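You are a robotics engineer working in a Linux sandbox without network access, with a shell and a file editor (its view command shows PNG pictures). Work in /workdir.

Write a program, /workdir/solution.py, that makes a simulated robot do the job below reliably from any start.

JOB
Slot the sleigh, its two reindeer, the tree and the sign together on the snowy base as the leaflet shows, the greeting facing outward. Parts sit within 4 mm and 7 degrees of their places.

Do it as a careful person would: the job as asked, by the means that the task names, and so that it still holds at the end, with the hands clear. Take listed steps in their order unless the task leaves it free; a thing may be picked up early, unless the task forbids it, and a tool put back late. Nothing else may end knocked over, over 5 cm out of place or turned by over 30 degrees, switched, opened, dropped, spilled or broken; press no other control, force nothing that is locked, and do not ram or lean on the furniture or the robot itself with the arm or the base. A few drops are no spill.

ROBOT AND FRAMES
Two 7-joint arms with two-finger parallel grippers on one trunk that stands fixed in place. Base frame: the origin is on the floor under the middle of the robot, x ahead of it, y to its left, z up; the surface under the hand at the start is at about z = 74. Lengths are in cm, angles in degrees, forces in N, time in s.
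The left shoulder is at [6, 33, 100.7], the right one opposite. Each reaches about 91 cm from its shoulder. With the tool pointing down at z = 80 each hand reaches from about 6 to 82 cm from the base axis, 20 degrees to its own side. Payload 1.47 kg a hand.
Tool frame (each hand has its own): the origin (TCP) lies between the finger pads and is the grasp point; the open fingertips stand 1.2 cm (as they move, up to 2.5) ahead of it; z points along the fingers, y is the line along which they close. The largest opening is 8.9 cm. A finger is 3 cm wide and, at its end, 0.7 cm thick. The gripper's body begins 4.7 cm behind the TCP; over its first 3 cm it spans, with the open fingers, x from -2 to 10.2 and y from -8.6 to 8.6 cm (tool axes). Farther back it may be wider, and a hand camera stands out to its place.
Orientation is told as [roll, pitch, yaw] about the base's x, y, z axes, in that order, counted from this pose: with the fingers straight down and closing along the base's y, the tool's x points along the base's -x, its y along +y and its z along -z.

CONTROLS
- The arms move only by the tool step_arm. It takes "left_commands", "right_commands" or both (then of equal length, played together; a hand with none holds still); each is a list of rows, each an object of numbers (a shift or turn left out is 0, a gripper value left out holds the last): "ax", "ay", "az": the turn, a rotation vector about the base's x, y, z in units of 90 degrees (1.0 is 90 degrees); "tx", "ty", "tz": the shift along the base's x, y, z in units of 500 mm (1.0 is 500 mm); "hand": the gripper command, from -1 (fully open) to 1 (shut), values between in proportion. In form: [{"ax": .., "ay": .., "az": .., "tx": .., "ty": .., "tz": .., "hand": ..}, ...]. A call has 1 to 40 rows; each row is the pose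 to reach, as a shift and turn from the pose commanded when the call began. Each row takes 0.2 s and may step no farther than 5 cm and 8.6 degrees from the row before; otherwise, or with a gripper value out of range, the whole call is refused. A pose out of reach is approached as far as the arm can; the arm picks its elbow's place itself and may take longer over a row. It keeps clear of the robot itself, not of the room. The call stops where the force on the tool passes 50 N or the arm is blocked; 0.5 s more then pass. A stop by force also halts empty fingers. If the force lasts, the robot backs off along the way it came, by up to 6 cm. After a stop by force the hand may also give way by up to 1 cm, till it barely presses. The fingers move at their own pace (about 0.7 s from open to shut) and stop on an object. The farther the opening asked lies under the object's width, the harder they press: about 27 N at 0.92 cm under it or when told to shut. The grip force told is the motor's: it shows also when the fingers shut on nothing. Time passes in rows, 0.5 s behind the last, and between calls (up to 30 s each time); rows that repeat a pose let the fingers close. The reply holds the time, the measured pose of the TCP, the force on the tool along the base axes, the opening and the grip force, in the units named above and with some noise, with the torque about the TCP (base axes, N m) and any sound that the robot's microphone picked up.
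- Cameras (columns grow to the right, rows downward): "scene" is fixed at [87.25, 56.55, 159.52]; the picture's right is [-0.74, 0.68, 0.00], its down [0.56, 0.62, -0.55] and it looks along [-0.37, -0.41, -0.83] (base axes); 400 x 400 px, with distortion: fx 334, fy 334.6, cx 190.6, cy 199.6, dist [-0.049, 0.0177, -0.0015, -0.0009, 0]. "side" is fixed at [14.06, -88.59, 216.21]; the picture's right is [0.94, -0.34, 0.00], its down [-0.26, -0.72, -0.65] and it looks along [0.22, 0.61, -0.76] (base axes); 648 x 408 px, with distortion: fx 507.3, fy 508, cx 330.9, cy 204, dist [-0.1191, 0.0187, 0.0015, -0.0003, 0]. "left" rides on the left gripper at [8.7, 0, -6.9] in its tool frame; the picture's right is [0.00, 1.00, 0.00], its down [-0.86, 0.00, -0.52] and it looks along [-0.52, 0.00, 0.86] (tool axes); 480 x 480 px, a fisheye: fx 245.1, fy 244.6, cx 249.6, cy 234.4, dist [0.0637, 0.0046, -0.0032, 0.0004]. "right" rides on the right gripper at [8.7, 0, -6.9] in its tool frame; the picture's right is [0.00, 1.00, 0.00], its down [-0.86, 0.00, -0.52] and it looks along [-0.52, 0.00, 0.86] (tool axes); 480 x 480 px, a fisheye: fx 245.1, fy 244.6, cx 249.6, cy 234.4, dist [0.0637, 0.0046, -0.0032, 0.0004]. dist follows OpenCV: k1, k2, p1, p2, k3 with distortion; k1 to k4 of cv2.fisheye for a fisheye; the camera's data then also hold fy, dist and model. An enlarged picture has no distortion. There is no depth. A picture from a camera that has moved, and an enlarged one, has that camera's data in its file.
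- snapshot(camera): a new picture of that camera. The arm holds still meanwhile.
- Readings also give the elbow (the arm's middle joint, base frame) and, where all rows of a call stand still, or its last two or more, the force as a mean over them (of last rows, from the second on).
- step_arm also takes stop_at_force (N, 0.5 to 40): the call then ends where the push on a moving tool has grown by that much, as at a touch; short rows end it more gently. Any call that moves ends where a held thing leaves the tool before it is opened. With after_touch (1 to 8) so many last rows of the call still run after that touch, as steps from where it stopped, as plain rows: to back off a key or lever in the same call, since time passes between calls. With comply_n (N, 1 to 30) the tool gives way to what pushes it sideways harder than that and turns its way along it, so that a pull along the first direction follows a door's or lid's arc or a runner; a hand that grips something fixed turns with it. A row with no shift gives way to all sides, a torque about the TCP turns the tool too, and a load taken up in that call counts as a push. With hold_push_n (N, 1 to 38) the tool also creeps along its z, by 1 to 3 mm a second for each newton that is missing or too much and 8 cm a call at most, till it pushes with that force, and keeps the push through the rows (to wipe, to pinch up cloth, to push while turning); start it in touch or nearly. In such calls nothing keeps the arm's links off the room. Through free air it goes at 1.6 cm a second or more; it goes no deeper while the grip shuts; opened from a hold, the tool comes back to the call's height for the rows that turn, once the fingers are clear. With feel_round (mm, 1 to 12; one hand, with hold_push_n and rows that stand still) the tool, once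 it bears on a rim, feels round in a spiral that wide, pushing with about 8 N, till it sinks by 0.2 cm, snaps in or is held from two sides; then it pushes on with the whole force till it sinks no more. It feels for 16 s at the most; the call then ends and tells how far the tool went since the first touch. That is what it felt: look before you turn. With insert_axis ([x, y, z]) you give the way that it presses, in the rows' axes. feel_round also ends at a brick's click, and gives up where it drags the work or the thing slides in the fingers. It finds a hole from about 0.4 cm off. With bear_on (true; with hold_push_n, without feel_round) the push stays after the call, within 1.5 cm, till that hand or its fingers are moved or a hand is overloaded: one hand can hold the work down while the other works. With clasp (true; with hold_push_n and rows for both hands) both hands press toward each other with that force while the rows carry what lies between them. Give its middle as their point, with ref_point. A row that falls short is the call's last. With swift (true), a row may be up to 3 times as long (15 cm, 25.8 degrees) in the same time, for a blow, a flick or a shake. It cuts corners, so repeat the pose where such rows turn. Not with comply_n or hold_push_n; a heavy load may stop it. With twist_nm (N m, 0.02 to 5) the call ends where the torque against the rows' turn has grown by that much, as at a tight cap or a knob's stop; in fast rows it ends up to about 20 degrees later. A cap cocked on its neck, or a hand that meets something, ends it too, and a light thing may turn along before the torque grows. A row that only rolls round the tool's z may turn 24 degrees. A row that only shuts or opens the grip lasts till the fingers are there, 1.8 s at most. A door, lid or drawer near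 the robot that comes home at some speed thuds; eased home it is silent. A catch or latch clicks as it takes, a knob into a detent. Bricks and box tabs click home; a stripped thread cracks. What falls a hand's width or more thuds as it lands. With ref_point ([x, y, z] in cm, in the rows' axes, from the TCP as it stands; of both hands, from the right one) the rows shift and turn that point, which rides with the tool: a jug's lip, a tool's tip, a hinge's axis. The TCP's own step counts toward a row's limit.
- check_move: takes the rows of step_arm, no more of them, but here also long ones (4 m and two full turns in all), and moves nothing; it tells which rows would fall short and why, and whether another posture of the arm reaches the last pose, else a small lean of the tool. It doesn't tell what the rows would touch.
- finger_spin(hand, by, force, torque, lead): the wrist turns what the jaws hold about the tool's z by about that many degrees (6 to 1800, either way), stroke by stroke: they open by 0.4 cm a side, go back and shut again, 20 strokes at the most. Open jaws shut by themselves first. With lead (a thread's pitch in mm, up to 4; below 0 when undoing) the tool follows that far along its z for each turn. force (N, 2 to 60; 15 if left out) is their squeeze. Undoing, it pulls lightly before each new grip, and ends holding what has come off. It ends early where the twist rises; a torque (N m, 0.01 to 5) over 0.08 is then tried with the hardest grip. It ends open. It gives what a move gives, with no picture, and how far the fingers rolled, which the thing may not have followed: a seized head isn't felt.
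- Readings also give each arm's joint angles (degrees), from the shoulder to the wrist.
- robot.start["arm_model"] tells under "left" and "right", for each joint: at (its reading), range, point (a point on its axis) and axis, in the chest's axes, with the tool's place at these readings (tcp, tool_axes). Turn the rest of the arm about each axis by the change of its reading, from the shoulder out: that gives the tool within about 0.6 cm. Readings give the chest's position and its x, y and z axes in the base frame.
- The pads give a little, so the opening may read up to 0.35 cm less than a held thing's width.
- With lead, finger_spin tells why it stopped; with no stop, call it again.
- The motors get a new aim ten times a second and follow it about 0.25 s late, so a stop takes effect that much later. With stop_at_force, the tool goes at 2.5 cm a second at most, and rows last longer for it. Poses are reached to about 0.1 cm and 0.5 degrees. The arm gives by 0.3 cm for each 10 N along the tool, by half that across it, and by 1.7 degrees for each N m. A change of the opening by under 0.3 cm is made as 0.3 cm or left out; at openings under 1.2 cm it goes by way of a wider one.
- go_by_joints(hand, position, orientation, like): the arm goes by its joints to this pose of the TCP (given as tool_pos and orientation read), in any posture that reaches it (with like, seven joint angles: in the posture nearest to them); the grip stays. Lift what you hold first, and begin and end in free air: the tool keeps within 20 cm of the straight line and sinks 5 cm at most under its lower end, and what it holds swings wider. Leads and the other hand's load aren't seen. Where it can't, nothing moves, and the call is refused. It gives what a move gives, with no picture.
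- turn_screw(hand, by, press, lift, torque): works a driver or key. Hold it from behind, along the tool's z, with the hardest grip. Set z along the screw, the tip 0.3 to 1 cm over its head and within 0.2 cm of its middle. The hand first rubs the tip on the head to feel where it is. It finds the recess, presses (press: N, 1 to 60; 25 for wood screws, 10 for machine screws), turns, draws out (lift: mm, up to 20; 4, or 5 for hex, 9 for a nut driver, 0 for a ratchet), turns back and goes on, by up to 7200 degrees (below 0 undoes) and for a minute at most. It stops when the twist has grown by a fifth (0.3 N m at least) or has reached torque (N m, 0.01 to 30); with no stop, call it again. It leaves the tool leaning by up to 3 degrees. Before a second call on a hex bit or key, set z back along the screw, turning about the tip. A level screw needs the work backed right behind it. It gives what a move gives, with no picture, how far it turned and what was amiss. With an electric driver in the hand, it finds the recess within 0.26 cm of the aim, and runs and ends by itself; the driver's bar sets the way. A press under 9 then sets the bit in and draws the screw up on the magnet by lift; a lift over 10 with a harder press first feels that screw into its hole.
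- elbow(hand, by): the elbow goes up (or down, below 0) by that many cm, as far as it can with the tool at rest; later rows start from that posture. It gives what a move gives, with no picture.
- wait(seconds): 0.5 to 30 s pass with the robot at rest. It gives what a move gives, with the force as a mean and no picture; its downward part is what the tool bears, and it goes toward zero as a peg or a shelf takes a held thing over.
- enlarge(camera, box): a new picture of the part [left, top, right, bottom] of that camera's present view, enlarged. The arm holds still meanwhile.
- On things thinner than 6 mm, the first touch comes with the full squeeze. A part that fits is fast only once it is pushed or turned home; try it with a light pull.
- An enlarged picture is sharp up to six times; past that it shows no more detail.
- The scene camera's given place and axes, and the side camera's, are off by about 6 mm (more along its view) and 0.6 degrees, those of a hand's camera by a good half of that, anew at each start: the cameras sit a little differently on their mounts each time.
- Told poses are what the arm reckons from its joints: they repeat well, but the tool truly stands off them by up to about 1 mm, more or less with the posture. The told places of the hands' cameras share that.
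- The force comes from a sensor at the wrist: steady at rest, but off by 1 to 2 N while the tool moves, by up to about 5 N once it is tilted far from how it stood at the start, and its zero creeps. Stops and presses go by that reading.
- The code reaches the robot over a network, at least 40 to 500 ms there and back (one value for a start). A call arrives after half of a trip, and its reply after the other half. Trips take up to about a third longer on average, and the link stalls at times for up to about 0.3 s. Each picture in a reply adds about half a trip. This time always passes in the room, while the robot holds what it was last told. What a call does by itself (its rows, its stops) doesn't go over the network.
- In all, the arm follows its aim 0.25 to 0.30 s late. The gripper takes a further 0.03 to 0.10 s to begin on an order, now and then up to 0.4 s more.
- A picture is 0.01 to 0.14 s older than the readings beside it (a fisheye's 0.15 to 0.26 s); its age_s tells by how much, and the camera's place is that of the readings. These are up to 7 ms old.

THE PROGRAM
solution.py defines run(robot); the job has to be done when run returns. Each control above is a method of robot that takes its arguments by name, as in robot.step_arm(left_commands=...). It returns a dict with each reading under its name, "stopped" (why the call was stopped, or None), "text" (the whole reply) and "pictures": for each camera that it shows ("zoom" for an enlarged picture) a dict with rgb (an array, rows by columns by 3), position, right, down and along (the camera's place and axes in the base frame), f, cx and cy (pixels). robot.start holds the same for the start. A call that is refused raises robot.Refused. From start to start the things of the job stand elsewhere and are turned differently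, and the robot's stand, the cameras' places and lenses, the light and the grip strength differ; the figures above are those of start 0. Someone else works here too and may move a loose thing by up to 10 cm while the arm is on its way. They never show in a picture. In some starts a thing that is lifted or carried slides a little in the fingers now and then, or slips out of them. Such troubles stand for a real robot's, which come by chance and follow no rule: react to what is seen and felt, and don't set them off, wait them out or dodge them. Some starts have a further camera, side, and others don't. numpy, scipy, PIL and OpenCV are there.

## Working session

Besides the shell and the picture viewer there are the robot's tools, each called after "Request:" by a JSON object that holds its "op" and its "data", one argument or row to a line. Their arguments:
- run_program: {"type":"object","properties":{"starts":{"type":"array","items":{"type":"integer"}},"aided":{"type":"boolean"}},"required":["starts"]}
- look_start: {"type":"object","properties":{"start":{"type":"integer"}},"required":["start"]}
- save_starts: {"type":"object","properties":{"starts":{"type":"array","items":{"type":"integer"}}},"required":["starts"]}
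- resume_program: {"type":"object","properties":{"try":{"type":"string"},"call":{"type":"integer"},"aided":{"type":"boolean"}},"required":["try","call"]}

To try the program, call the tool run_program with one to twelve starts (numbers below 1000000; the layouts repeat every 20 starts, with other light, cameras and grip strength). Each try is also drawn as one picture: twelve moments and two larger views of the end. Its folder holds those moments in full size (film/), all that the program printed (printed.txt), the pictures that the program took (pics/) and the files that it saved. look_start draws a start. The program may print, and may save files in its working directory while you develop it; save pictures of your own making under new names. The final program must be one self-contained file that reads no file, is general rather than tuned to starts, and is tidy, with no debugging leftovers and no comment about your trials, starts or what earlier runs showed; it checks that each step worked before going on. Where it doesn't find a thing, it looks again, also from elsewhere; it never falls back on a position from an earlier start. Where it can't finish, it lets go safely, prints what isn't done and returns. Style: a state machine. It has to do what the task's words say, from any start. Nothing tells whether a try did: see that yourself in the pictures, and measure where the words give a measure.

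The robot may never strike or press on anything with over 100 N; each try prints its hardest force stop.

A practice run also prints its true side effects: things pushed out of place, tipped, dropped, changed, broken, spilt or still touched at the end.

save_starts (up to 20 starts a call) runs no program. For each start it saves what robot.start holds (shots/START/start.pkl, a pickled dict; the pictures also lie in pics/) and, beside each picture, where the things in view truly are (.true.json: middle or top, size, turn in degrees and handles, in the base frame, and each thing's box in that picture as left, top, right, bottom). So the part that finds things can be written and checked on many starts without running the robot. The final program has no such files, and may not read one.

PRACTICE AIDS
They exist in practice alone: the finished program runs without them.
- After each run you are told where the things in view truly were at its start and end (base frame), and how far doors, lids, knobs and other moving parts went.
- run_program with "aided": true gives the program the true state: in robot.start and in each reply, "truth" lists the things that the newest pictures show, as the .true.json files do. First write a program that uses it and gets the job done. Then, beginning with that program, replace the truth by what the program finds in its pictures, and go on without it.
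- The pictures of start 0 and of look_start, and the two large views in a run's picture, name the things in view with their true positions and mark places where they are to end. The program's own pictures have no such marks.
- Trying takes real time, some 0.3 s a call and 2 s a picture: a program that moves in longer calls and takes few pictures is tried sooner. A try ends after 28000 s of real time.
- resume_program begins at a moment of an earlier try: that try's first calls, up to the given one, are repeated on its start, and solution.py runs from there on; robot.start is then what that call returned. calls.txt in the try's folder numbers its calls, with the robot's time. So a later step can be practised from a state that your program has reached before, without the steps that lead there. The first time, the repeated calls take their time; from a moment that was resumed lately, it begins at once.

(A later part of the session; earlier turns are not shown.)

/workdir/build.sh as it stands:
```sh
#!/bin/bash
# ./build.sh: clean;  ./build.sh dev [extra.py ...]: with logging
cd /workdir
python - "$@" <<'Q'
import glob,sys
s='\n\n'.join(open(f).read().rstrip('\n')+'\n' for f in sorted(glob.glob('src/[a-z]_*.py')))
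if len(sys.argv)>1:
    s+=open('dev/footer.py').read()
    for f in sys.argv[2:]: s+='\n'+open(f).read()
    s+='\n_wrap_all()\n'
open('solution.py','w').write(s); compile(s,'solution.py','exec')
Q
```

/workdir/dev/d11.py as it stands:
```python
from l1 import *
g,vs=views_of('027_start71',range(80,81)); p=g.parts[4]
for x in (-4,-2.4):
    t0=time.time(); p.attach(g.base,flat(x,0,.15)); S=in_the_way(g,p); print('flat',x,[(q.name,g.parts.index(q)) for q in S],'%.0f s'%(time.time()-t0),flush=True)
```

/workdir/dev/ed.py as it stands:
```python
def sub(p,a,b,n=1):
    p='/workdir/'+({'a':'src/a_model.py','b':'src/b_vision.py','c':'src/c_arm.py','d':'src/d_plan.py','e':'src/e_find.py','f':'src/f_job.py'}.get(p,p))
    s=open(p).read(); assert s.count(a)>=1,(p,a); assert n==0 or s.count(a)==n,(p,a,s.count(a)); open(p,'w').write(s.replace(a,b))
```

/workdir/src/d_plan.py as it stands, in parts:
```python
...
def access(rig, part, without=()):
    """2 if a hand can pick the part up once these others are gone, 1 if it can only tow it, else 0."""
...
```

```bash
cd /workdir && cat src/c_arm.py dev/footer.py
```

```text
# ------------------------------------------------------------------ the arms

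FULL_OPENING, PLATE_OPENING = 8.88, 1.3
SHOULDER = np.array([6, 33, 0])
WRIST_BACK, WRIST_OFFSET, ARM_LENGTH = 24.7, 7.6, 64.8
PARKING = (34, 50, 101, -90)
EASY_POSTURE = [0, 0, 0, 110, 0, 75, 60]


class Trouble(Exception):
    """A step did not work."""


class Dropped(Trouble):
    """The part has left the fingers."""


def tool_at(position, yaw, tilt=(0, 0)):
    """The tool pointing down at this yaw, then tilted about the x and y of the base frame."""
    return pose(position, (*tilt, 0)) @ flat(0, 0, 0, yaw) @ DOWN


def tilt_of(T):
    return angle_between(T[..., :3, 2], -UP)


def yaw_and_tilt(T):
    tilt = unit(np.cross(-UP, T[:3, 2])) * tilt_of(T)
    return yaw_of(pose(turn=-tilt) @ T @ DOWN), tilt[:2]


def difference(T, start):
    """The shift and the turn, along the base axes, that lead from start to T."""
    return T[:3, 3] - start[:3, 3], turn_of(T @ inv(start))


def bridged(start, poses):
    """The poses, with more between them wherever a step is too long for one row."""
    rows = []
    for T in poses:
        shift, turn = difference(T, start)
        count = int(max(np.linalg.norm(shift) / 4.9, np.linalg.norm(turn) / 8.5)) + 1
        rows += [pose(start[:3, 3] + a * shift, a * turn) @ pose(-start[:3, 3]) @ start for a in np.arange(1, count) / count]
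        rows.append(T)
        start = T
    return rows


def gap_to_line(points, a, b):
    """How near, seen from above, these points come to the line from a to b."""
    points, way = np.atleast_2d(points)[:, :2] - a[:2], b[:2] - a[:2]
    along = np.clip(points @ way / (way @ way + 1e-9), 0, 1)
    return np.linalg.norm(points - along[:, None] * way, axis=1).min()


class Arm:
    """One arm with its gripper and camera. A held part has the arm as its parent."""

    def __init__(self, rig, side):
        self.rig, self.side = rig, side
        self.sign = 1 if side == 'left' else -1
        self.shoulder = SHOULDER * [1, self.sign, 1] + rig.robot.start['chest position']
        self.lens = Lens(rig.robot.start['pictures'][side])
        self.mount_error = np.eye(4)
        self.held, self.held_width = None, 0.
        self.read(rig.robot.start)
        self.aim = self.pose

    def read(self, reply):
        readings = {key[len(self.side) + 1:]: value for key, value in reply.items() if key.startswith(self.side)}
        if 'tool_pos' not in readings:
            return
        self.width, self.joints = readings['width'], np.array(readings['joint angles'])
        turn = Rotation.from_euler('xyz', readings['orientation'], degrees=True).as_rotvec(degrees=True)
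        self.body = Body('hand', hand_solids(self.rounded_width), 2)
        self.body.local = pose(readings['tool_pos'], turn) @ DOWN

    @property
    def pose(self):
        return self.body.pose

    @property
    def rounded_width(self):
        return round(float(np.clip(self.width, 0, FULL_OPENING)), 1)

    @property
    def other(self):
        return self.rig.arms['right' if self.side == 'left' else 'left']

    @property
    def is_wound(self):
        """Whether the empty arm has got into a posture with joints near their ends."""
        return self.held is None and (abs(self.joints[[0, 1, 2, 4]]) > [115, 90, 115, 115]).any()

    def on_own_side(self, x, y, z, yaw):
        """A pose given for the left arm, mirrored for the right one."""
        return tool_at((x, self.sign * y, z), self.sign * yaw)

    # -- what it can reach; T may be a stack of poses

    def span(self, T):
        """The line from the shoulder to the wrist."""
        return T[..., :3, 3] - WRIST_BACK * T[..., :3, 2] - self.shoulder

    def slack(self, T):
        """By how much the arm is longer than this pose needs."""
        along, across = (self.span(T) * T[..., :3, 2]).sum(-1), np.cross(self.span(T), T[..., :3, 2])
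        return ARM_LENGTH - np.hypot(along, np.linalg.norm(across, axis=-1) - WRIST_OFFSET)

    def forearm(self, T):
        """About how the forearm points, along the tool's axes, with the elbow up."""
        span = self.span(T)
        bend = np.sqrt(np.maximum(ARM_LENGTH ** 2 - (span ** 2).sum(-1, keepdims=True), 1))
        way = unit(span - bend * unit(np.cross(np.cross(span, UP), span)))
        return np.einsum('...i,...ij->j...', way, T[..., :3, :3])

    def roll_at(self, T):
        """About where the last joint stands at this pose; its range ends short of half a turn."""
        x, y, _ = self.forearm(T)
        return wrap(180 - self.sign * np.degrees(np.arctan2(y, -x)))

    def strain(self, T):
        """A cost for a last joint near its ends, a straight wrist, and an arm that is stretched, folded or drawn in."""
        span, slack = self.span(T), self.slack(T)
        excesses = [np.maximum(abs(self.roll_at(T)) - 125, 0) ** 2 / 200, 25 * (self.forearm(T)[2] - .85), .3 * (1.5 - slack),
                    .4 * (slack - 41), .5 * (20 - np.hypot(span[..., 0], span[..., 1])), .6 * (4 - span[..., 0])]
        return np.maximum(excesses, 0).sum(0)

    def leaned(self, T, slack=1.):
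        """The pose with the wrist leaned toward the shoulder as far as it takes to reach it with this slack."""
        axis = unit(np.cross(T[:3, 3] - self.shoulder, UP))
        out = T.copy()
        for angle in np.arange(.5, 45, .5):
            if self.slack(out) >= slack:
                break
            out[:3, :3] = pose(turn=axis * angle)[:3, :3] @ T[:3, :3]
        return out

    def hang(self, poses):
        """How far, at most, the hand and its load hang below the TCP at these poses."""
        points = np.vstack([hand_points(self.rounded_width), hand_points(PLATE_OPENING)])
        if self.held is not None:
            points = np.vstack([points, apply(self.held.local, self.held.rim)])
        return -(points @ np.array(poses)[:, 2, :3].T).min()

    def clear_height(self, T):
        """The height of the TCP at which the hand and its load pass over everything on the way to T."""
        top = max(self.rig.obstacles(self.held)[:, 2].max(), TABLE_Z + 11)
        return top + self.hang([self.pose] + self.line(self.pose, T, self.joints[6])) + 2

    # -- moving

    def step(self, rows, end=None, **options):
        """Plays the rows, which lead to the given end. Returns why they stopped early, or None.

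        Rows count from the commanded pose, which is kept as aim; readings only nudge that.
        """
        stopped = self.rig.call('step_arm', **{self.side + '_commands': rows}, **options)['stopped']
        if stopped or 'hold_push_n' in options:
            self.aim = self.pose
        elif end is not None:
            shift, turn = difference(self.pose, end)
            gain = .12 if np.linalg.norm(shift) < .4 and np.linalg.norm(turn) < 2 else 1
            self.aim = pose(end[:3, 3] + gain * shift, gain * turn) @ pose(-end[:3, 3]) @ end
        self.rig.check_loads()
        return stopped

    def follow(self, poses, opening=None, **options):
        """Goes through the poses, one to a row. Returns why it stopped early, or None."""
        while poses:
            poses, rows = bridged(self.aim, poses), []
            for T in poses[:40]:
                shift, turn = difference(T, self.aim)
                if np.linalg.norm(turn) > 160:
                    break
                rows.append(dict(zip(('tx', 'ty', 'tz', 'ax', 'ay', 'az'), map(float, np.r_[shift / 50, turn / 90]))))
            if opening is not None:
                rows[0]['hand'] = float(1 - 2 * opening / FULL_OPENING)
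            stopped = self.step(rows, poses[len(rows) - 1], **options)
            if stopped:
                return stopped
            poses = poses[len(rows):]
        return None

    def line(self, start, end, roll=None, pace=4.0):
        """Rows along the straight line; from this roll they turn the way that keeps the last joint in range."""
        (yaw, tilt), (end_yaw, end_tilt) = yaw_and_tilt(start), yaw_and_tilt(end)
        shift, spin = end[:3, 3] - start[:3, 3], wrap(end_yaw - yaw)

        def at(share):
            return self.leaned(tool_at(start[:3, 3] + share * shift, yaw + share * spin, tilt + share * (end_tilt - tilt)))

        if roll is not None:
            rolls = self.roll_at(np.array([at(share) for share in np.linspace(0, 1, 16)]))
            spin -= 360 * self.sign * round((roll + wrap(np.diff(np.r_[roll, rolls])).sum()) / 360)
        count = int(max(np.linalg.norm(shift) * 8 / pace, abs(spin), np.linalg.norm(end_tilt - tilt), 1))
        fine = [at(share) for share in np.arange(1, count + 1) / count]
        sizes = [max(np.linalg.norm(d) / pace, np.linalg.norm(w) / 7) for d, w in map(difference, fine, [start] + fine)]
        done = np.cumsum(sizes)
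        rows = int(np.ceil(done[-1] * 1.15 + 1))
        marks = done[-1] * (np.arange(1, rows) - .5) / max(rows - 1, 1)
        return [fine[k] for k in np.searchsorted(done, marks)] + [fine[-1]]

    @staticmethod
    def must(stopped):
        if stopped:
            raise Trouble(stopped)

    def move(self, T, pace=3.0, **options):
        """A short straight move. Returns why it stopped early, or None."""
        return self.follow(self.line(self.pose, T, pace=pace), **options)

    def go(self, poses, opening=None):
        """Follows the poses, slowly and feeling its way if they may come near a leaflet."""
        wary = self.rig.overhang(np.array(poses)).max() > 0
        return self.follow(poses, opening, **({'stop_at_force': 10} if wary else {}))

    def travel(self, T, opening=None):
        """Goes up to a height that clears everything, across, and down to T."""
        if self.is_wound:
            self.unwind()
        self.other.make_way(self.pose[:3, 3], T[:3, 3])
        self.fly(T, opening)

    def fly(self, T, opening=None):
        start, clear = self.pose, self.clear_height(T)
        up, over, poses = start, at_height(T, max(T[2, 3], clear)), []
        if clear > start[2, 3] + .3:
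            up = at_height(start, clear)
            poses = self.line(start, up, pace=3)
            if opening is not None:
                self.must(self.go(poses))
                poses = []
        poses += self.line(up, over, self.joints[6])
        if over[2, 3] > T[2, 3] + .3:
            poses += self.line(over, T, pace=3)
        self.must(self.go(poses + poses[-1:], opening))
        shift, turn = difference(poses[-1], self.pose)
        if np.linalg.norm(shift) > 1.5 or np.linalg.norm(turn) > 4:
            raise Trouble('the ' + self.side + ' arm did not get there')

    def park(self):
        parking = self.on_own_side(*PARKING)
        if self.is_wound:
            self.unwind()
        elif np.linalg.norm(self.pose[:3, 3] - parking[:3, 3]) > 3:
            self.fly(parking)

    def make_way(self, start, end):
        """Parks the arm if the other hand would come near it on this line."""
        hand = apply(self.pose, [[0, 0, 0], [0, 0, -WRIST_BACK]])
        if self.held is None and gap_to_line(hand, start, end) < min(20, gap_to_line(hand, start, start) - 1):
            self.park()

    def unwind(self):
        """Parks the arm in a posture that leaves all its joints room to turn."""
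        parking = self.on_own_side(*PARKING)
        height = max(self.clear_height(parking) + 6, parking[2, 3])
        if self.pose[2, 3] < height - 3:
            self.move(at_height(self.pose, height))
        orientation = Rotation.from_matrix((parking @ DOWN)[:3, :3]).as_euler('xyz', degrees=True)
        try:
            self.rig.call('go_by_joints', hand=self.side, position=at_height(parking, height)[:3, 3].tolist(),
                          orientation=orientation.tolist(), like=EASY_POSTURE)
            self.aim = self.pose
        except Trouble:
            self.fly(parking)

    def grip(self, opening):
        self.step([{'hand': float(1 - 2 * opening / FULL_OPENING)}])

    def take(self, part, grasp):
        """Notes that the pads hold the part, which they have drawn into line with this grasp."""
        error = inv(self.pose) @ part.pose @ grasp
        if isinstance(part.parent, Arm):
            part.parent.held = None
        part.attach(self, pose(error[:3, 3] * [1, 0, 1], turn_of(error) * [0, 1, 0]) @ inv(grasp))
        self.held, self.held_width, part.shelved = part, self.width, False

    # -- looking

    def view(self, picture):
        return View(picture, self, self.pose, [arm.body for arm in self.rig.arms.values()])

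    def snapshot(self):
        return self.view(self.rig.call('snapshot', camera=self.side)['pictures'][self.side])

    def look(self, point, size=290):
        """An enlarged picture of so many of the fisheye's pixels round this point."""
        pixel = self.lens.pixels(apply(inv(self.pose @ CAMERA_MOUNT @ self.mount_error), point))
        middle = np.clip(pixel, size / 2, 480 - size / 2)
        box = [int(value) for value in np.r_[middle - size / 2, middle + size / 2]]
        return self.view(self.rig.call('enlarge', camera=self.side, box=box)['pictures']['zoom'])


class Rig:
    """The robot, its two arms, and the things that it knows of."""

    def __init__(self, robot):
        self.robot = robot
        self.arms = {side: Arm(self, side) for side in ('left', 'right')}
        self.base = make_base()
        self.racks = {side: make_rack(side) for side in self.arms}
        self.slabs = [self.base, *self.racks.values()]
        self.edge, self.far = 30.0, 75.0
        self.parts = []
        for kind, side, home, goal, mates in LEAFLET:
            self.parts.append(Part(kind, self.racks[side], home, goal, [self.parts[k] for k in mates]))

    def call(self, control, **arguments):
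        try:
            reply = getattr(self.robot, control)(**arguments)
        except self.robot.Refused as refusal:
            raise Trouble(str(refusal)) from refusal
        for arm in self.arms.values():
            arm.read(reply)
        return reply

    def check_loads(self):
        for arm in self.arms.values():
            if arm.held is not None and arm.width < max(arm.held_width / 2, arm.held_width - .7):
                part, arm.held = arm.held, None
                part.lose()
                raise Dropped('the ' + part.name + ' slipped out')

    def group(self, slab):
        """The base or a rack with the parts that stand or lie on it."""
        return [slab] + [part for part in self.parts if part.parent is slab]

    @property
    def scene(self):
        """All bodies whose places are known."""
        return [body for body in self.slabs + self.parts
                if body.local is not None and (not isinstance(body.parent, Body) or body.parent.local is not None)]

    def obstacles(self, *but):
        """Points all over the parts."""
        parts = [body for body in self.scene if isinstance(body, Part) and body not in but]
        return np.vstack([apply(part.pose, part.surface) for part in parts] + [[0, 0, TABLE_Z]])

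    def ground(self, points, margin=0.):
        """The height of the table, the base or a rack under each point."""
        return np.max([slab.heights(points, margin) for slab in self.slabs], 0)

    def overhang(self, T, free=0):
        """How far the hand, at these poses, reaches into the space behind the work, where leaflets lean back.

        That space begins at the base's far end, or farther off where the table is known to be free.
        """
        x, _, z = np.moveaxis(T[..., :3, :3] @ HOUSING.T + T[..., :3, 3:], -2, 0)
        return np.maximum((x - .53 * (z - TABLE_Z)).max(-1) - max(self.far, free), 0)


# ---- development aids
import pickle, sys, time, traceback
np.set_printoptions(precision=2, suppress=True, linewidth=220)
_log = open('log.txt', 'w'); _S = dict(t=0, n=0, job=None, calls=0)
def log(*a): print('%6.1f' % _S['t'], *a, file=_log, flush=True)
def _par(b): return None if b.parent is None else getattr(b.parent, 'name', None) or b.parent.side
_view = Arm.view
def view(self, picture):
    v = _view(self, picture); _S['n'] += 1; v.n = _S['n']; v.rgb = picture['rgb']; g = self.rig
    p = {k: w for k, w in picture.items() if k != 'rgb'}; p['png'] = cv2.imencode('.png', picture['rgb'])[1]
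    v.rec = dict(truth=_S.get('truth'), pic=p, side=self.side, t=_S['t'], state=_S.get('state'), part=_S.get('part'),
                 arms={s: (a.pose, a.width, a.mount_error) for s, a in g.arms.items()}, edge=g.edge, far=g.far,
                 bodies=[(_par(b), b.local) for b in (g.base, *g.racks.values(), *g.parts)], goals=[p.goal for p in g.parts])
    pickle.dump(v.rec, open('v%03d.pkl' % v.n, 'wb'))
    return v
Arm.view = view
_fit = fit
def fit(views, targets, scene, place, priors, spans=None, reach=4):
    t = time.process_time(); m = _fit(views, targets, scene, place, priors, spans, reach)
    log('   fit', sys._getframe(1).f_code.co_name, [v.n for v in views], targets[0].name, 'x', m.x, 'sp', m.spread, 'share %.2f' % m.share(), m.count(), 'sup', m.support)
    return m
_call = Rig.call
def call(self, control, **kw):
    _S['calls'] += 1
    if _S['calls'] > _S.get('cap', 1000): raise SystemExit('call cap')
    try: r = _call(self, control, **kw)
    except Trouble as e: log('REFUSED', control, e); raise
    _S['t'] = r.get('t', _S['t'])
    if control not in ('snapshot', 'enlarge'):
        side = kw.get('hand') or ('left' if 'left_commands' in kw else 'right'); a = self.arms[side]; j = _S['job']; extra = ''
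        if a.held is not None and j.plan.goal is not None and _S.get('state') in ('aim', 'insert', 'feel'):
            e = inv(self.base.pose @ j.plan.goal) @ a.held.pose; extra = 'err %s %s' % ((10 * e[:3, 3]).round(1), turn_of(e).round(1))
        txt = [l.replace('the force on the tool changed by as much as was asked', 'FORCE')[:70] for l in r['text'].split('\n') if not l.startswith(('left', 'right', 'chest', 't:'))]
        log('  ', side, len(kw.get(side + '_commands', [])) or control, {k: v for k, v in kw.items() if k in ('stop_at_force', 'feel_round')} or '', a.pose[:3, 3], 'tilt %d' % tilt_of(a.pose), 'j', a.joints.round().astype(int), 'r%d' % a.roll_at(a.pose), 'w', a.width, 'F', np.array(r[side + '_wrist_force']), extra, txt or '')
    if 'truth' in r and control in ('snapshot', 'enlarge'):
        _S['truth'] = r['truth']['things'] if isinstance(r['truth'], dict) else r['truth']
    return r
Rig.call = call
def _true(p):
    c = [t for t in _S.get('truth') or [] if p.name.rstrip('s') in t['name']]
    if c and p.local is not None:
        t = min(c, key=lambda t: np.linalg.norm(t['centre'] - p.centre)); z = apply(p.pose, p.rim)[:, 2]
        log('   TRUE', p.name, ((t['centre'] - p.centre) @ p.pose[:3, :3]).round(1), t['centre'], t['yaw'], t['tilt'], t['foot_top_z'], 'model %.1f %.1f' % (z.min(), z.max()))
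def _dump(j):
    g = j.rig; ix = lambda p: None if p is None else g.parts.index(p)
    pl = lambda p: p and (p.arm.side, *p[1:])
    return dict(bodies=[(_par(b), b.local) for b in g.slabs + g.parts], drawn=[s.drawn for s in g.slabs], edge=g.edge, far=g.far,
                parts=[(p.goal, p.shelved, p.last_pose) for p in g.parts], mounts={s: (a.mount_error, a.held_width, a.aim) for s, a in g.arms.items()},
                todo=[ix(p) for p in j.todo], part=ix(j.part), sighted=ix(j.sighted), plan=pl(j.plan), meeting=pl(j.meeting), lean=j.lean, catches=j.catches)
_states = {}
def _wrap(name, f):
    def g(self, *a):
        _S['job'] = self; _S['state'] = name; _S['part'] = self.part and self.rig.parts.index(self.part); t0 = time.process_time()
        log(name.upper(), self.part and (self.part.name, _S['part']), '#%d' % _S['calls'])
        if name in ('choose', 'carry', 'meet', 'aim'):
            _states[_S['calls'], name] = _dump(self); pickle.dump(_states, open('states.pkl', 'wb'))
        try: return f(self, *a)
        except Trouble as e: log('TROUBLE', e); raise
        except Exception: log('CRASH', traceback.format_exc()); raise
        finally:
            if time.process_time() - t0 > 4: log('   cpu %.0f s' % (time.process_time() - t0))
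            if name in ('carry', 'aim', 'gauge', 'check', 'seek', 'meet', 'hand_over', 'approach') and self.part: _true(self.part)
            if name == 'choose' and self.part and self.plan and not self.part.shelved and self.sighted is self.part:
                T = self.part.pose @ self.plan.grasp
                log('   plan', self.plan.arm.side, 'w %.2f' % self.plan.width, 'direct' if self.plan.goal is not None else 'relay', 'at', self.plan.grasp[:3, 3], 'z', self.plan.grasp[:3, 2], 'y', self.plan.grasp[:3, 1], 'tilt %d' % tilt_of(T))
            if name == 'seek' and self.part.local is not None:
                p = self.part; log('   found', p.centre, 'slope %d' % np.degrees(np.arccos(min(1, abs(p.pose[2, :3] @ p.normal)))), 'up', p.pose[:3, 2], 'on', _par(p))
            if name in ('calibrate',): log('mounts', [np.r_[a.mount_error[:3, 3], turn_of(a.mount_error)] for a in self.rig.arms.values()])
            if name in ('survey', 'draw_base', 'draw_rack', 'calibrate', 'restore'): log('slabs', [b.local is not None and np.r_[b.pose[:3, 3], yaw_of(b.pose)] for b in self.rig.slabs], self.rig.edge)
    g.__name__ = name
    return g
_HELPERS = ('run', 'places', 'rack_excess', 'base_is_far', 'post_watcher', 'tries', 'redo')
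def _wrap_all():
    for _n, _f in list(vars(Job).items()):
        if callable(_f) and _n not in _HELPERS and not _n.startswith('_'): setattr(Job, _n, _wrap(_n, _f))
```

```bash
cd /workdir && cat src/e_find.py
```

```text
# ------------------------------------------------------------------ finding things

LOOKOUTS = ((52, 40, 106, -90), (42, 22, 108, -30), (60, 24, 102, -70), (36, 44, 102, -50))


def aimed_at(target, yaw, distance, tilt=(0, 0)):
    """The tool's pose from which its camera has the target in full view, ahead of the fingers."""
    T = tool_at((0, 0, 0), yaw, tilt)
    T[:3, 3] = target - apply(T @ CAMERA_MOUNT, distance * np.array([0, -.17, .985]))
    return T


def hover_over(arm, target, roll, distance, lean=0, opening=None):
    """Takes the camera over the target, with the last joint at about this roll and the wrist leaned back."""
    away = target - arm.shoulder
    yaw = np.degrees(np.arctan2(away[1], away[0])) + arm.sign * (roll - 180)
    T = aimed_at(target, yaw, distance, lean * unit(np.cross(away, UP))[:2])
    arm.travel(at_height(T, max(T[2, 3], arm.clear_height(T) - 1)), opening)


def refit(rig, slab, views, focus):
    """Fits the base or a rack to the views, with its parts or else bare. Keeps the old pose where they disagree.

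    A slight tilt is put down to the camera: the slab is laid level again about the focus.
    """
    before, needed = slab.local, slice(0 if slab is rig.base else 1, 2)
    for targets, span in itertools.product((rig.group(slab), [slab]), (.6, 2)):
        place = slider(slab, range(6), apply(inv(slab.pose), focus))
        match = fit(views, targets, rig.scene, place, (1, 1, .08, .2, .2, 3), (span, span, 0, 0, 0, 1 + span))
        place(match.x * [1, 1, 1, 0, 0, 1])
        agrees = match.share() > .6 and match.support[needed].min() > .55 and match.support[0] > .3
        if match.count() > 60 and agrees and match.spread[needed].max() < .08:
            return True
        slab.local = before
    return False


def search(rig, slab, views, near_to=None):
    """Searches wide views for the base or a rack. Returns whether it was found."""
    table, group = TableMap(views, TABLE_Z + slab.size[2]), rig.group(slab)
    before, best = slab.local, (.55, None)
    for candidate in slab_candidates(table, slab, 4, near_to):
        view = min(views, key=lambda view: np.linalg.norm(view.camera[:3, 3] - candidate[:3, 3]))
        slab.local = candidate
        match = fit([view], group if near_to is None else [slab], group, slider(slab, (0, 1, 5)), (1, 1, 3), (.8, .8, 3))
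        score = (match.share() + match.support[:2].min()) / 2
        if match.count() > 150 and score > best[0]:
            best = (score, slab.local)
    slab.local = before if best[1] is None else best[1]
    return best[1] is not None


def find_again(rig, arm, slab):
    """Finds the base or a rack that is no longer where it was, from one place after another."""
    last = slab.pose
    for roll, near_to in ((None, last), (90, last), (-90, last), (20, None)):
        if roll is None:
            arm.travel(at_height(arm.pose, max(arm.clear_height(arm.pose), 97)))
        else:
            hover_over(arm, last[:3, 3], roll, 30)
        if search(rig, slab, [arm.snapshot()], near_to):
            return
    raise Trouble('the ' + slab.name + ' is not to be seen')


def sight(rig, arm, slab, focus):
    """Looks at a point of the base or a rack from where the arm is. Returns the view if the slab is there."""
    view = arm.look(focus)
    return view if refit(rig, slab, [view], focus) else None


def calibrate(rig, arm):
    """Finds how the arm's camera truly sits on its mount, from the base seen in several postures."""
    base, views, sightings = rig.base, [], []
    marks = np.c_[np.vstack(SLOTS), np.zeros(4 * len(SLOTS))]
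    arm.other.park()
    for roll, lean, distance in ((115, 0, 20), (60, 22, 26), (0, 0, 20), (-60, 22, 26), (-115, 0, 20)):
        focus = apply(base.pose, (-2.5, 0, 0))
        hover_over(arm, focus, roll, distance, lean)
        view = arm.look(focus)
        place = slider(base, range(6), (-2.5, 0, 0))
        match = fit([view], rig.group(base), rig.scene, place, (1, 1, .4, 1, 1, 3), (2, 2, 0, 0, 0, 3))
        pixels = view.pixels(apply(base.pose, marks))
        level = flat(*base.pose[:2, 3], TABLE_Z + BASE_SIZE[2], yaw_of(base.pose))
        place(np.zeros(6))
        if match.count() < 100 or match.support[:2].min() < .55:
            return False
        base.local = level
        views.append(view)
        sightings.append((view.contains(pixels), pixels))

    def placer():
        move_base, mount = slider(base, (0, 1, 2, 5)), arm.mount_error

        def place(x):
            move_base(x[6:])
            arm.mount_error = mount @ twist(x[:6])
        return place

    def misfit(x):
        place(x)
        errors = [(view.pixels(apply(base.pose, marks)) - pixels)[inside].ravel()
                  for view, (inside, pixels) in zip(views, sightings)]
        return np.concatenate(errors + [4 * x / priors])

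    before, place, priors = arm.mount_error, placer(), np.array([.4, .4, .4, .6, .6, .6, 2, 2, .04, 3])
    if np.abs(misfit(least_squares(misfit, np.zeros(10)).x)[:-10]).mean() > 3:
        arm.mount_error = before
        return False
    fit(views, rig.group(base), rig.scene, placer(), priors / 8, reach=6)
    return True


# ------------------------------------------------------------------ watching from the side


def watch(watcher, target, across):
    """Posts an arm where its camera sees the other hand work at the target, about along this closing line."""
    options = []
    for yaw, distance, spin in itertools.product(range(0, 360, 10), (43, 50), (0, -30, 30)):
        heading = flat(0, 0, 0, yaw)[:3, 0]
        T = aimed_at(target, yaw, distance, 34 * np.cross(heading, UP)[:2])
        T = pose(target, spin * unit(target - (T @ CAMERA_MOUNT)[:3, 3])) @ pose(-target) @ T
        askew = min(angle_between(heading, across), angle_between(heading, -across))
        gap = gap_to_line(apply(T, [[0, 0, 0], [0, 0, -WRIST_BACK]]), watcher.other.shoulder, target)
        crossed = np.cross(target - watcher.other.shoulder, T[:3, 3] - target)[2] * watcher.sign < 0
        cost = (watcher.strain(T) + max(4 - watcher.slack(T), 0) + (askew / 50) ** 4 + max(21 - gap, 0) / 3 + 20 * crossed
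                + distance / 40 + abs(spin) / 100 + np.linalg.norm(T[:3, 3] - watcher.pose[:3, 3]) / 100)
        options.append((cost, T))
    T = min(options, key=lambda option: option[0])[1]
    shift, turn = difference(T, watcher.pose)
    if np.linalg.norm(shift) > 3 or np.linalg.norm(turn) > 5 or watcher.width < FULL_OPENING - 1:
        watcher.travel(T, FULL_OPENING)


def side_view(rig, watcher, focus, size=150):
    """A picture whose camera is set right by what it shows of the base, or None if that does not agree."""
    view = watcher.look(focus, size)
    told = view.told

    def place(x):
        view.told = told @ twist(x)

    match = fit([view], rig.group(rig.base), rig.scene, place, (.1, .1, .1, .4, .4, .3), (0, 0, 0, .8, .8, 0))
    return view if match.count() > 60 and match.share() > .55 else None


def fit_slip(rig, arm, view):
    """Finds how the held part has slid between the pads. Returns by how far, or None if it is not seen."""
    part, before = arm.held, arm.held.local
    for spans in ((.8, 1.2, 8), (2.2, 2.8, 20)):
        match = fit([view], [part], rig.scene, slider(part, (0, 2, 4), part.middle, arm.pose), (1, 1, 8), spans)
        slight = (abs(match.x) < 2 * match.spread + [.12, .08, 1.2]).all()
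        if match.count() > 30 and match.support.min() > .5 and (slight or match.share() > .65):
            if slight:
                at_joint = (part.local - before)[0] @ [0, 0, part.depth / 2, 1]
                part.local = flat(at_joint / (1 + (match.spread[0] / .025) ** 2), 0) @ before
            return abs(apply(part.local, part.rim) - apply(before, part.rim)).max()
        part.local = before
    return None


def fit_load(rig, arm, views):
    """Finds just how a part that was picked up anyhow sits in the hand. Returns whether it is seen."""
    part, before = arm.held, arm.held.local
    for spans in ((.5, 0, .5, 0, 5, 5), (1.8, 0, 1, 0, 15, 9)):
        fit(views, [part], rig.scene, slider(part, range(6), part.middle, arm.pose), (.8, .3, .5, 4, 9, 7), spans)
        match = fit(views, [part], rig.scene, slider(part, range(6), part.middle, arm.pose), (.3, .2, .3, 3, 5, 3))
        if match.count() > 60 and match.share() > .65:
            return True
        part.local = before
    return False


def sits_right(rig, part, views, if_hidden=False):
    """Whether the views show the part in its place on the base. If not, it is left as they show it, or else lost."""
    for spans in (None, (.6, .5, .8, 0, 0, 0)):
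        match = fit(views, [part], rig.scene, slider(part, range(6), part.middle), (.15, .15, .3, 3, 3, 2), spans)
        hidden, agrees = match.count() < 40, match.share() > .6
        if agrees and not hidden and not part.is_home(rig.base):
            return False
        part.local = part.goal
        if hidden or agrees:
            return if_hidden or not hidden
    part.lose()
    return False


def knocked_off(rig, views):
    """The parts on the base that the views plainly show to be out of their places."""
    match = fit(views, rig.group(rig.base), rig.scene, slider(rig.base, (0, 1)), (.01, .01))
    mounted = [part for part in rig.group(rig.base)[1:] if part.local is part.goal]
    return [part for part in mounted
            if match.count(part) > 80 and match.share(part) < .3 and not sits_right(rig, part, views, True)]


def greeting_side(rig, view, sign):
    """1 if the dark line of letters is on what is taken for the sign's front, -1 if on its back, 0 if the view does not tell."""
    side = np.sign(apply(inv(sign.pose), view.camera[:3, 3])[1])
    points = np.array([[(x, side * PLY / 2, z) for x in np.linspace(-3.6, 3.6, 73)] for z in (1.4, 1.8, 2, 2.4)])
    pixels, bodies = view.pixels(apply(sign.pose, points)), rig.scene + view.hands
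    clear = (view.cast(pixels.reshape(-1, 2), bodies)[2] == bodies.index(sign)).reshape(4, -1).all(0)
    clear = cv2.erode(clear[None].astype(np.uint8), np.ones((1, 5)))[0] > 0
    if clear.sum() < 10:
        return 0
    light = view.sample(pixels)[..., 0][:, clear]
    darkening = 1 - light[1:3].mean() / light[[0, 3]].mean()
    return -side if darkening > .07 else side if abs(darkening) < .04 else 0


# ------------------------------------------------------------------ looking for lost parts


def settle(rig, part):
    """Lays a part that is seen lying onto what bears it, and makes that its parent."""
    T = resting(rig, part, part.pose)
    if abs(apply(T, part.rim) - apply(part.pose, part.rim)).max() < .45:
        part.local = T
    bearers = [slab for slab in rig.slabs if slab.heights(part.centre[None])[0] > TABLE_Z]
    part.attach(bearers[0] if bearers else None)


def guesses(rig, part, silhouettes, spot):
    """Batches of poses at which a lost part may be, each with the spans to search through."""
    yield [(T, (2, 0, 1, 0, 10, 0)) for T in (part.rack.pose @ part.home, rig.base.pose @ part.goal, part.last_pose)]
    spins = [pose(part.middle, turn * part.normal) @ pose(-part.middle) for turn in (0, 90, 180, 270)]
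    in_plane = np.r_[1 - abs(part.normal), 20 * abs(part.normal)]
    for centres in itertools.islice(crossings(silhouettes, spot, 2 + np.ptp(part.rim, axis=0).max() / 4), 7):
        poses = likely_poses(part, silhouettes, rig.scene, centres)
        yield [(T, None) for T in poses[:5]]
        yield [(T, None) for T in poses[5:20]] + [(T @ spin, in_plane) for T in poses[:1] for spin in spins]


def locate(rig, part, views, spot):
    """Searches the views of a spot for a lost part, however it stands or lies. Returns whether it was found."""
    others, stencil, found = rig.scene, Stencil(part), [(0, None)]
    silhouettes = [Silhouette(view, part, others) for view in views]
    for number, batch in enumerate(guesses(rig, part, silhouettes, spot)):
        for T, spans in batch:
            part.local = T
            match = fit(views, [part], others, slider(part, range(6), part.middle), (.4, .3, .4, 6, 6, 6), spans, 5)
            placing = part.pose[None, :3, :3], apply(part.pose, stencil.middle)[None]
            filled, free = stencil.score(silhouettes, *placing)[0], stencil.intrusion(others, *placing)[0] < .1
            plain = match.share() + min(filled, 2) / 10 > .75 if filled > .08 else match.share() > .85 and free
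            if match.count() > 80 and plain and apply(part.pose, part.rim)[:, 2].min() > TABLE_Z - .4:
                unmoved = np.linalg.norm(part.centre - apply(part.last_pose, part.middle)) < 1.5
                found.append((match.share() + filled / 4 + .12 * unmoved, part.pose))
        worth, part.local = max(found, key=lambda option: option[0])
        if number and worth > 1.15:
            break
    if part.local is None:
        return False
    if part.name == 'seat' and part.local[2, 2] < 0:
        part.local = part.local @ OVER
    if part.name not in ('wall', 'body') and part.local[:3, 0] @ part.last_pose[:3, 0] < 0:
        part.local = part.local @ flat(0, 0, 0, 180)
    settle(rig, part)
    return True


def look_round(rig, spot):
    """Views of this spot from four sides; the base and the racks in them are found anew."""
    spot = np.r_[spot[:2], TABLE_Z + 2]
    stand = np.r_[np.clip(spot[0], rig.edge + 4, rig.far - 2), spot[1:]]
    slacks = {arm: arm.slack(tool_at(stand + 17 * UP, 0)) for arm in rig.arms.values()}
    arm, views = max(slacks, key=lambda arm: slacks[arm] if slacks[arm] < 45 else 45 - slacks[arm]), []
    arm.other.park()
    for roll in (110, 35, -35, -110):
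        hover_over(arm, stand, roll, 26, opening=FULL_OPENING)
        views.append(arm.look(spot, 330))
    for slab in rig.slabs:
        if len(near(apply(slab.pose, slab.rim), spot, 9)) and not refit(rig, slab, views, spot):
            search(rig, slab, views, slab.pose)
    return views
```

```bash
cd /workdir/dev && export PYTHONDONTWRITEBYTECODE=1 OMP_NUM_THREADS=1 && python - <<'Q'
from ed import sub
sub('a',"abs(shift[:2]).max() < .8 and shift[2] < self.depth and angle < 15","abs(shift[:2]).max() < .8 and -.6 < shift[2] < self.depth and angle < 15")
sub('d','''    for stack in sorted(stacks, key=lambda stack: (len(stack), sum(map(gaps.get, stack))))[:30 * (before < 2)]:
        stack = sorted(stack, key=rig.parts.index, reverse=True)
        if len(stack) < 7 and access(rig, part, stack) > before and access(rig, stack[0]) == 2:
''','''    stacks = [stack for stack in stacks if part not in stack and len(stack) < 7 and before < 2]
    for stack in sorted(stacks, key=lambda stack: (len(stack), sum(map(gaps.get, stack))))[:30]:
        stack = sorted(stack, key=rig.parts.index, reverse=True)
        if access(rig, part, stack) > before and access(rig, stack[0]) == 2:
''')
sub('f','''            except Trouble as trouble:
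                print('Trouble:', trouble)
                state = self.recover''','''            except Exception as trouble:
                print('Trouble:', trouble)
                state = self.recover''')
Q
sed -i 's/for x in (-4,-2.4)/for x in (-2.4,)/' d11.py
(time python d11.py) > /tmp/d11.txt 2>&1 &
(time python p3.py 0 1 2 3 4 5 6 7) 2>&1 | cut -c1-200 | tail -12; wait; cat /tmp/d11.txt
```

```text
Traceback (most recent call last):
  File "/workdir/dev/p3.py", line 11, in <module>
    o=a.other; got=[]; o.travel=got.append; watch(o,T[:3,3],T[:3,1]); W=got[0] if got else o.pose; o.body.local=W; look=unit((T-W@CAMERA_MOUNT)[:3,3]*[1,1,0])
                                            ~~~~~^^^^^^^^^^^^^^^^^^^
  File "/workdir/src/e_find.py", line 133, in watch
    watcher.travel(T, FULL_OPENING)
    ~~~~~~~~~~~~~~^^^^^^^^^^^^^^^^^
TypeError: list.append() takes exactly one argument (2 given)

real	0m1.421s
user	0m1.220s
sys	0m0.090s
flat -2.4 [('bearer', 3)] 51 s

real	0m51.363s
user	0m50.769s
sys	0m0.089s
```

```bash
cd /workdir/dev && export PYTHONDONTWRITEBYTECODE=1 OMP_NUM_THREADS=1 && sed -i 's/o.travel=got.append/o.travel=lambda T,w=None: got.append(T)/' p3.py && (python p3.py 0 1 2 3 4 5 6 7 8 9 > /tmp/a.txt 2>&1 & python p3.py 10 11 12 13 14 15 16 17 18 19 > /tmp/b.txt 2>&1; wait); cut -c1-170 /tmp/a.txt /tmp/b.txt; cd ..; ./build.sh dev dev/h_drop2.py
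```

```text
0 [54. 12. -1.] [45.  5. -8.] slide1
1 [ 52. -12.  22.] [ 52. -12.  22.] 
2 [61. 12. 11.] [43.  5.  4.] slide1
3 [ 62.   1. -44.] [ 56.  -1. -44.] slide1
4 [ 56.  -5. 149.] [ 44.  -3. 156.] slide1
5 [52. -4. 72.] [52. -4. 72.] 
6 [  65.    6. -162.] [  55.    9. -162.] slide1
7 [51.  1. 17.] [47. -2. 17.] slide1
8 [ 52.  -3. 163.] [ 46.  -0. 163.] slide1
9 [59. 13. 19.] [44.  1. 19.] slide1
10 [  52.   11. -147.] [  52.   11. -147.] 
11 [58.  8. 27.] [46. -2. 27.] slide1
12 [61. 14. 96.] [ 43.  13. 103.] slide1
13 [  59.   16. -180.] [  52.   16. -180.] slide1
14 [ 55.  -6. 147.] [ 46.   1. 147.] slide1
15 [52. -8.  0.] [52. -8.  0.] 
16 [ 52.  14. -18.] [ 45.   8. -18.] slide1
17 [59.  2. -9.] [50. -3. -9.] slide1
18 [  47.   12. -127.] [  47.   12. -127.] 
19 [51. -4. -1.] [50. -5. -1.] slide1
```

Request:
{"op": "run_program", "data": {
  "starts": [101,104,107,112],
  "aided": true
}}

```text
start 101: the program ran to its end; ended at 1187 s after 521 calls; force stops 0; side effects: none; picture: runs/028_start101/film.png
truly, at the start (base frame, cm): snowy base middle [51.8, -11.7, 74.8], turned 22.0 degrees; sleigh wall middle [56.8, 23.1, 80.5], turned -73.0 degrees; seat bearer middle [38.5, 22.8, 76.5], turned -73.0 degrees; sleigh wall middle [61.0, 24.4, 80.5], turned -73.0 degrees; seat bearer middle [41.4, 13.2, 76.5], turned -73.0 degrees; sleigh backrest middle [46.9, 25.4, 78.1], turned -73.0 degrees; sleigh dashboard middle [49.8, 15.8, 77.3], turned -73.0 degrees; sleigh seat middle [55.5, -40.9, 76.3], turned -89.0 degrees; short tree half middle [51.1, 26.7, 79.6], turned -73.0 degrees; tall tree half middle [54.1, 17.2, 80.3], turned -73.0 degrees; tree star middle [46.2, 12.8, 77.2], turned -73.0 degrees; greeting sign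 middle [43.0, 23.1, 76.8], turned -73.0 degrees; reindeer body middle [71.4, -37.0, 77.9], turned -89.0 degrees; reindeer leg piece middle [62.5, -33.8, 78.2], turned -89.0 degrees; reindeer leg piece middle [62.6, -40.8, 78.2], turned -89.0 degrees; antler piece middle [67.0, -37.7, 77.6], turned -89.0 degrees
truly, at the end (base frame, cm): snowy base middle [51.2, -11.6, 74.8], turned 22.0 degrees; sleigh wall middle [48.4, -10.0, 79.9], turned 22.0 degrees; seat bearer middle [47.1, -13.2, 78.9], turned -68.0 degrees; sleigh wall middle [50.2, -14.6, 79.9], turned 22.0 degrees; seat bearer middle [50.8, -11.7, 78.9], turned -68.0 degrees; sleigh backrest middle [44.3, -14.3, 82.1], turned -68.0 degrees; sleigh dashboard middle [53.4, -10.7, 80.6], turned -68.0 degrees; sleigh seat middle [48.9, -12.5, 79.8], turned 22.0 degrees; short tree half middle [36.6, -15.9, 79.0], turned -158.0 degrees; tall tree half middle [36.6, -15.9, 80.6], turned -68.0 degrees; tree star middle [36.6, -15.9, 85.3], turned -158.0 degrees; greeting sign middle [51.3, -17.7, 76.2], turned 22.0 degrees; reindeer body middle [64.6, -9.4, 81.1], turned 22.0 degrees; reindeer leg piece middle [62.2, -10.3, 77.6], turned -68.0 degrees; reindeer leg piece middle [65.2, -9.1, 77.6], turned -68.0 degrees; antler piece middle [66.8, -8.5, 84.3], turned -68.0 degrees
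Trouble: the seat slipped out
Trouble: the dashboard slipped out
Trouble: the short tree slipped out
Trouble: the sign slipped out
All parts are in place.

start 104: the program ran to its end; ended at 5889 s after 1601 calls; force stops 0; side effects: none; picture: runs/028_start104/film.png
truly, at the start (base frame, cm): snowy base middle [55.9, -4.7, 74.8], turned 149.0 degrees; sleigh wall middle [54.9, 23.8, 80.5], turned -88.0 degrees; seat bearer middle [37.2, 28.5, 76.5], turned -88.0 degrees; sleigh wall middle [59.3, 23.9, 80.5], turned -88.0 degrees; seat bearer middle [37.5, 18.5, 76.5], turned -88.0 degrees; sleigh backrest middle [46.0, 28.7, 78.1], turned -88.0 degrees; sleigh dashboard middle [46.3, 18.7, 77.3], turned -88.0 degrees; sleigh seat middle [47.4, -33.4, 76.3], turned -89.0 degrees; short tree half middle [50.4, 28.8, 79.6], turned -88.0 degrees; tall tree half middle [50.7, 18.8, 80.3], turned -88.0 degrees; tree star middle [41.9, 16.8, 77.2], turned -88.0 degrees; greeting sign middle [41.6, 27.6, 76.8], turned -88.0 degrees; reindeer body middle [63.3, -29.5, 77.9], turned -89.0 degrees; reindeer leg piece middle [54.4, -26.3, 78.2], turned -89.0 degrees; reindeer leg piece middle [54.5, -33.3, 78.2], turned -89.0 degrees; antler piece middle [58.9, -30.2, 77.6], turned -89.0 degrees
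truly, at the end (base frame, cm): snowy base middle [44.4, -3.9, 74.8], turned 156.0 degrees; sleigh wall middle [31.1, -20.6, 78.5], turned -117.0 degrees; seat bearer middle [30.7, -17.7, 76.5], turned -27.0 degrees; sleigh wall middle [47.2, -2.4, 79.9], turned 156.0 degrees; seat bearer middle [28.9, -21.2, 76.5], turned -27.0 degrees; sleigh backrest middle [30.7, -14.3, 79.0], turned 153.0 degrees; sleigh dashboard middle [26.9, -23.4, 77.7], turned -27.0 degrees; sleigh seat middle [29.4, -19.3, 77.3], turned 63.0 degrees; short tree half middle [57.7, -11.2, 79.0], turned -24.0 degrees; tall tree half middle [57.7, -11.2, 80.6], turned -114.0 degrees; tree star middle [57.7, -11.2, 85.3], turned -24.0 degrees; greeting sign middle [52.9, 6.3, 74.1], turned 161.0 degrees; reindeer body middle [33.4, 4.2, 81.1], turned 156.0 degrees; reindeer leg piece middle [35.8, 3.2, 77.6], turned -114.0 degrees; reindeer leg piece middle [32.9, 4.5, 77.6], turned -114.0 degrees; antler piece middle [31.3, 5.2, 84.3], turned 67.0 degrees
Trouble: the wall slipped out
Trouble: stopped in row 4 (left hand): the held thing left the tool; the commanded pose is now the measured one
Trouble: the bearer slipped out
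Trouble: the bearer slipped out
Trouble: the backrest slipped out
Trouble: the dashboard slipped out
Trouble: the leg slipped out
Trouble: the body slipped out
Trouble: the antlers slipped out
Trouble: the antlers slipped out
Trouble: the short tree slipped out
Trouble: the short tree slipped out
Trouble: the sign slipped out
Trouble: the wall slipped out
Trouble: the left arm did not get there
Not done: wall, sign, bearer, bearer, backrest, dashboard, seat

start 107: the program ran to its end; ended at 1376 s after 591 calls; force stops 0; side effects: none; picture: runs/028_start107/film.png
truly, at the start (base frame, cm): snowy base middle [51.3, 0.7, 74.8], turned 17.0 degrees; sleigh wall middle [65.8, 30.0, 80.5], turned -99.0 degrees; seat bearer middle [49.2, 37.8, 76.5], turned -99.0 degrees; sleigh wall middle [70.2, 29.3, 80.5], turned -99.0 degrees; seat bearer middle [47.7, 27.9, 76.5], turned -99.0 degrees; sleigh backrest middle [57.9, 36.5, 78.1], turned -99.0 degrees; sleigh dashboard middle [56.4, 26.6, 77.3], turned -99.0 degrees; sleigh seat middle [51.6, -33.5, 76.3], turned -82.0 degrees; short tree half middle [62.3, 35.8, 79.6], turned -99.0 degrees; tall tree half middle [60.7, 25.9, 80.3], turned -99.0 degrees; tree star middle [51.7, 25.5, 77.2], turned -99.0 degrees; greeting sign middle [53.4, 36.1, 76.8], turned -99.0 degrees; reindeer body middle [66.8, -27.7, 77.9], turned -82.0 degrees; reindeer leg piece middle [57.6, -25.6, 78.2], turned -82.0 degrees; reindeer leg piece middle [58.6, -32.5, 78.2], turned -82.0 degrees; antler piece middle [62.6, -28.9, 77.6], turned -82.0 degrees
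truly, at the end (base frame, cm): snowy base middle [47.9, -1.8, 74.8], turned 18.0 degrees; sleigh wall middle [45.2, 0.0, 79.9], turned 18.0 degrees; seat bearer middle [43.7, -3.2, 78.9], turned -72.0 degrees; sleigh wall middle [46.8, -4.8, 79.9], turned 18.0 degrees; seat bearer middle [47.5, -1.9, 78.9], turned -72.0 degrees; sleigh backrest middle [40.9, -4.1, 82.1], turned -72.0 degrees; sleigh dashboard middle [50.2, -1.0, 80.6], turned -72.0 degrees; sleigh seat middle [45.6, -2.6, 79.8], turned 18.0 degrees; short tree half middle [33.0, -5.2, 79.0], turned -162.0 degrees; tall tree half middle [33.0, -5.2, 80.6], turned -72.0 degrees; tree star middle [33.0, -5.2, 85.3], turned -161.0 degrees; greeting sign middle [47.6, -7.9, 76.2], turned 18.0 degrees; reindeer body middle [61.4, -0.4, 81.1], turned 19.0 degrees; reindeer leg piece middle [59.0, -1.3, 77.6], turned -72.0 degrees; reindeer leg piece middle [62.0, -0.2, 77.6], turned -72.0 degrees; antler piece middle [63.7, 0.3, 84.3], turned -72.0 degrees
Trouble: the wall slipped out
Trouble: the seat slipped out
Trouble: the backrest slipped out
Trouble: the antlers slipped out
Trouble: the tall tree slipped out
All parts are in place.

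start 112: the program ran to its end; ended at 3586 s after 1385 calls; force stops 0; side effects: none; picture: runs/028_start112/film.png
truly, at the start (base frame, cm): snowy base middle [61.0, 14.1, 74.8], turned 96.0 degrees; sleigh wall middle [66.0, 48.5, 80.5], turned -80.0 degrees; seat bearer middle [47.8, 50.5, 76.5], turned -80.0 degrees; sleigh wall middle [70.4, 49.3, 80.5], turned -80.0 degrees; seat bearer middle [49.6, 40.6, 76.5], turned -80.0 degrees; sleigh backrest middle [56.4, 52.0, 78.1], turned -80.0 degrees; sleigh dashboard middle [58.2, 42.2, 77.3], turned -80.0 degrees; sleigh seat middle [56.3, -18.6, 76.3], turned -93.0 degrees; short tree half middle [60.8, 52.8, 79.6], turned -80.0 degrees; tall tree half middle [62.6, 43.0, 80.3], turned -80.0 degrees; tree star middle [54.2, 39.6, 77.2], turned -80.0 degrees; greeting sign middle [52.3, 50.3, 76.8], turned -80.0 degrees; reindeer body middle [72.4, -15.7, 77.9], turned -93.0 degrees; reindeer leg piece middle [63.7, -11.9, 78.2], turned -93.0 degrees; reindeer leg piece middle [63.4, -18.9, 78.2], turned -93.0 degrees; antler piece middle [67.9, -16.1, 77.6], turned -93.0 degrees
truly, at the end (base frame, cm): snowy base middle [44.7, 12.5, 74.8], turned 116.0 degrees; sleigh wall middle [43.3, 9.6, 79.9], turned 116.0 degrees; seat bearer middle [46.6, 8.5, 78.9], turned -154.0 degrees; sleigh wall middle [47.8, 11.7, 79.9], turned 116.0 degrees; seat bearer middle [44.9, 12.1, 78.9], turned -154.0 degrees; sleigh backrest middle [47.9, 5.8, 82.1], turned -154.0 degrees; sleigh dashboard middle [43.7, 14.6, 80.6], turned -154.0 degrees; sleigh seat middle [45.6, 10.6, 80.2], turned -64.0 degrees; short tree half middle [50.1, -1.8, 79.0], turned -64.0 degrees; tall tree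 half middle [50.1, -1.8, 80.6], turned -154.0 degrees; tree star middle [50.1, -1.8, 85.3], turned 116.0 degrees; greeting sign middle [50.8, 13.0, 76.2], turned 116.0 degrees; reindeer body middle [41.6, 25.7, 81.1], turned 116.0 degrees; reindeer leg piece middle [42.7, 23.4, 77.6], turned 26.0 degrees; reindeer leg piece middle [41.3, 26.3, 77.6], turned 26.0 degrees; antler piece middle [40.6, 27.9, 84.3], turned 26.0 degrees
Trouble: the wall slipped out
Trouble: the wall slipped out
Trouble: the seat slipped out
Trouble: the backrest slipped out
Trouble: the leg slipped out
Trouble: the leg slipped out
Trouble: the body slipped out
Trouble: the antlers slipped out
Trouble: the star slipped out
Trouble: the fingers did not close on the star
Trouble: the star slipped out
Trouble: the star slipped out
Trouble: the sign slipped out
Trouble: the antlers slipped out
Not done: seat
```

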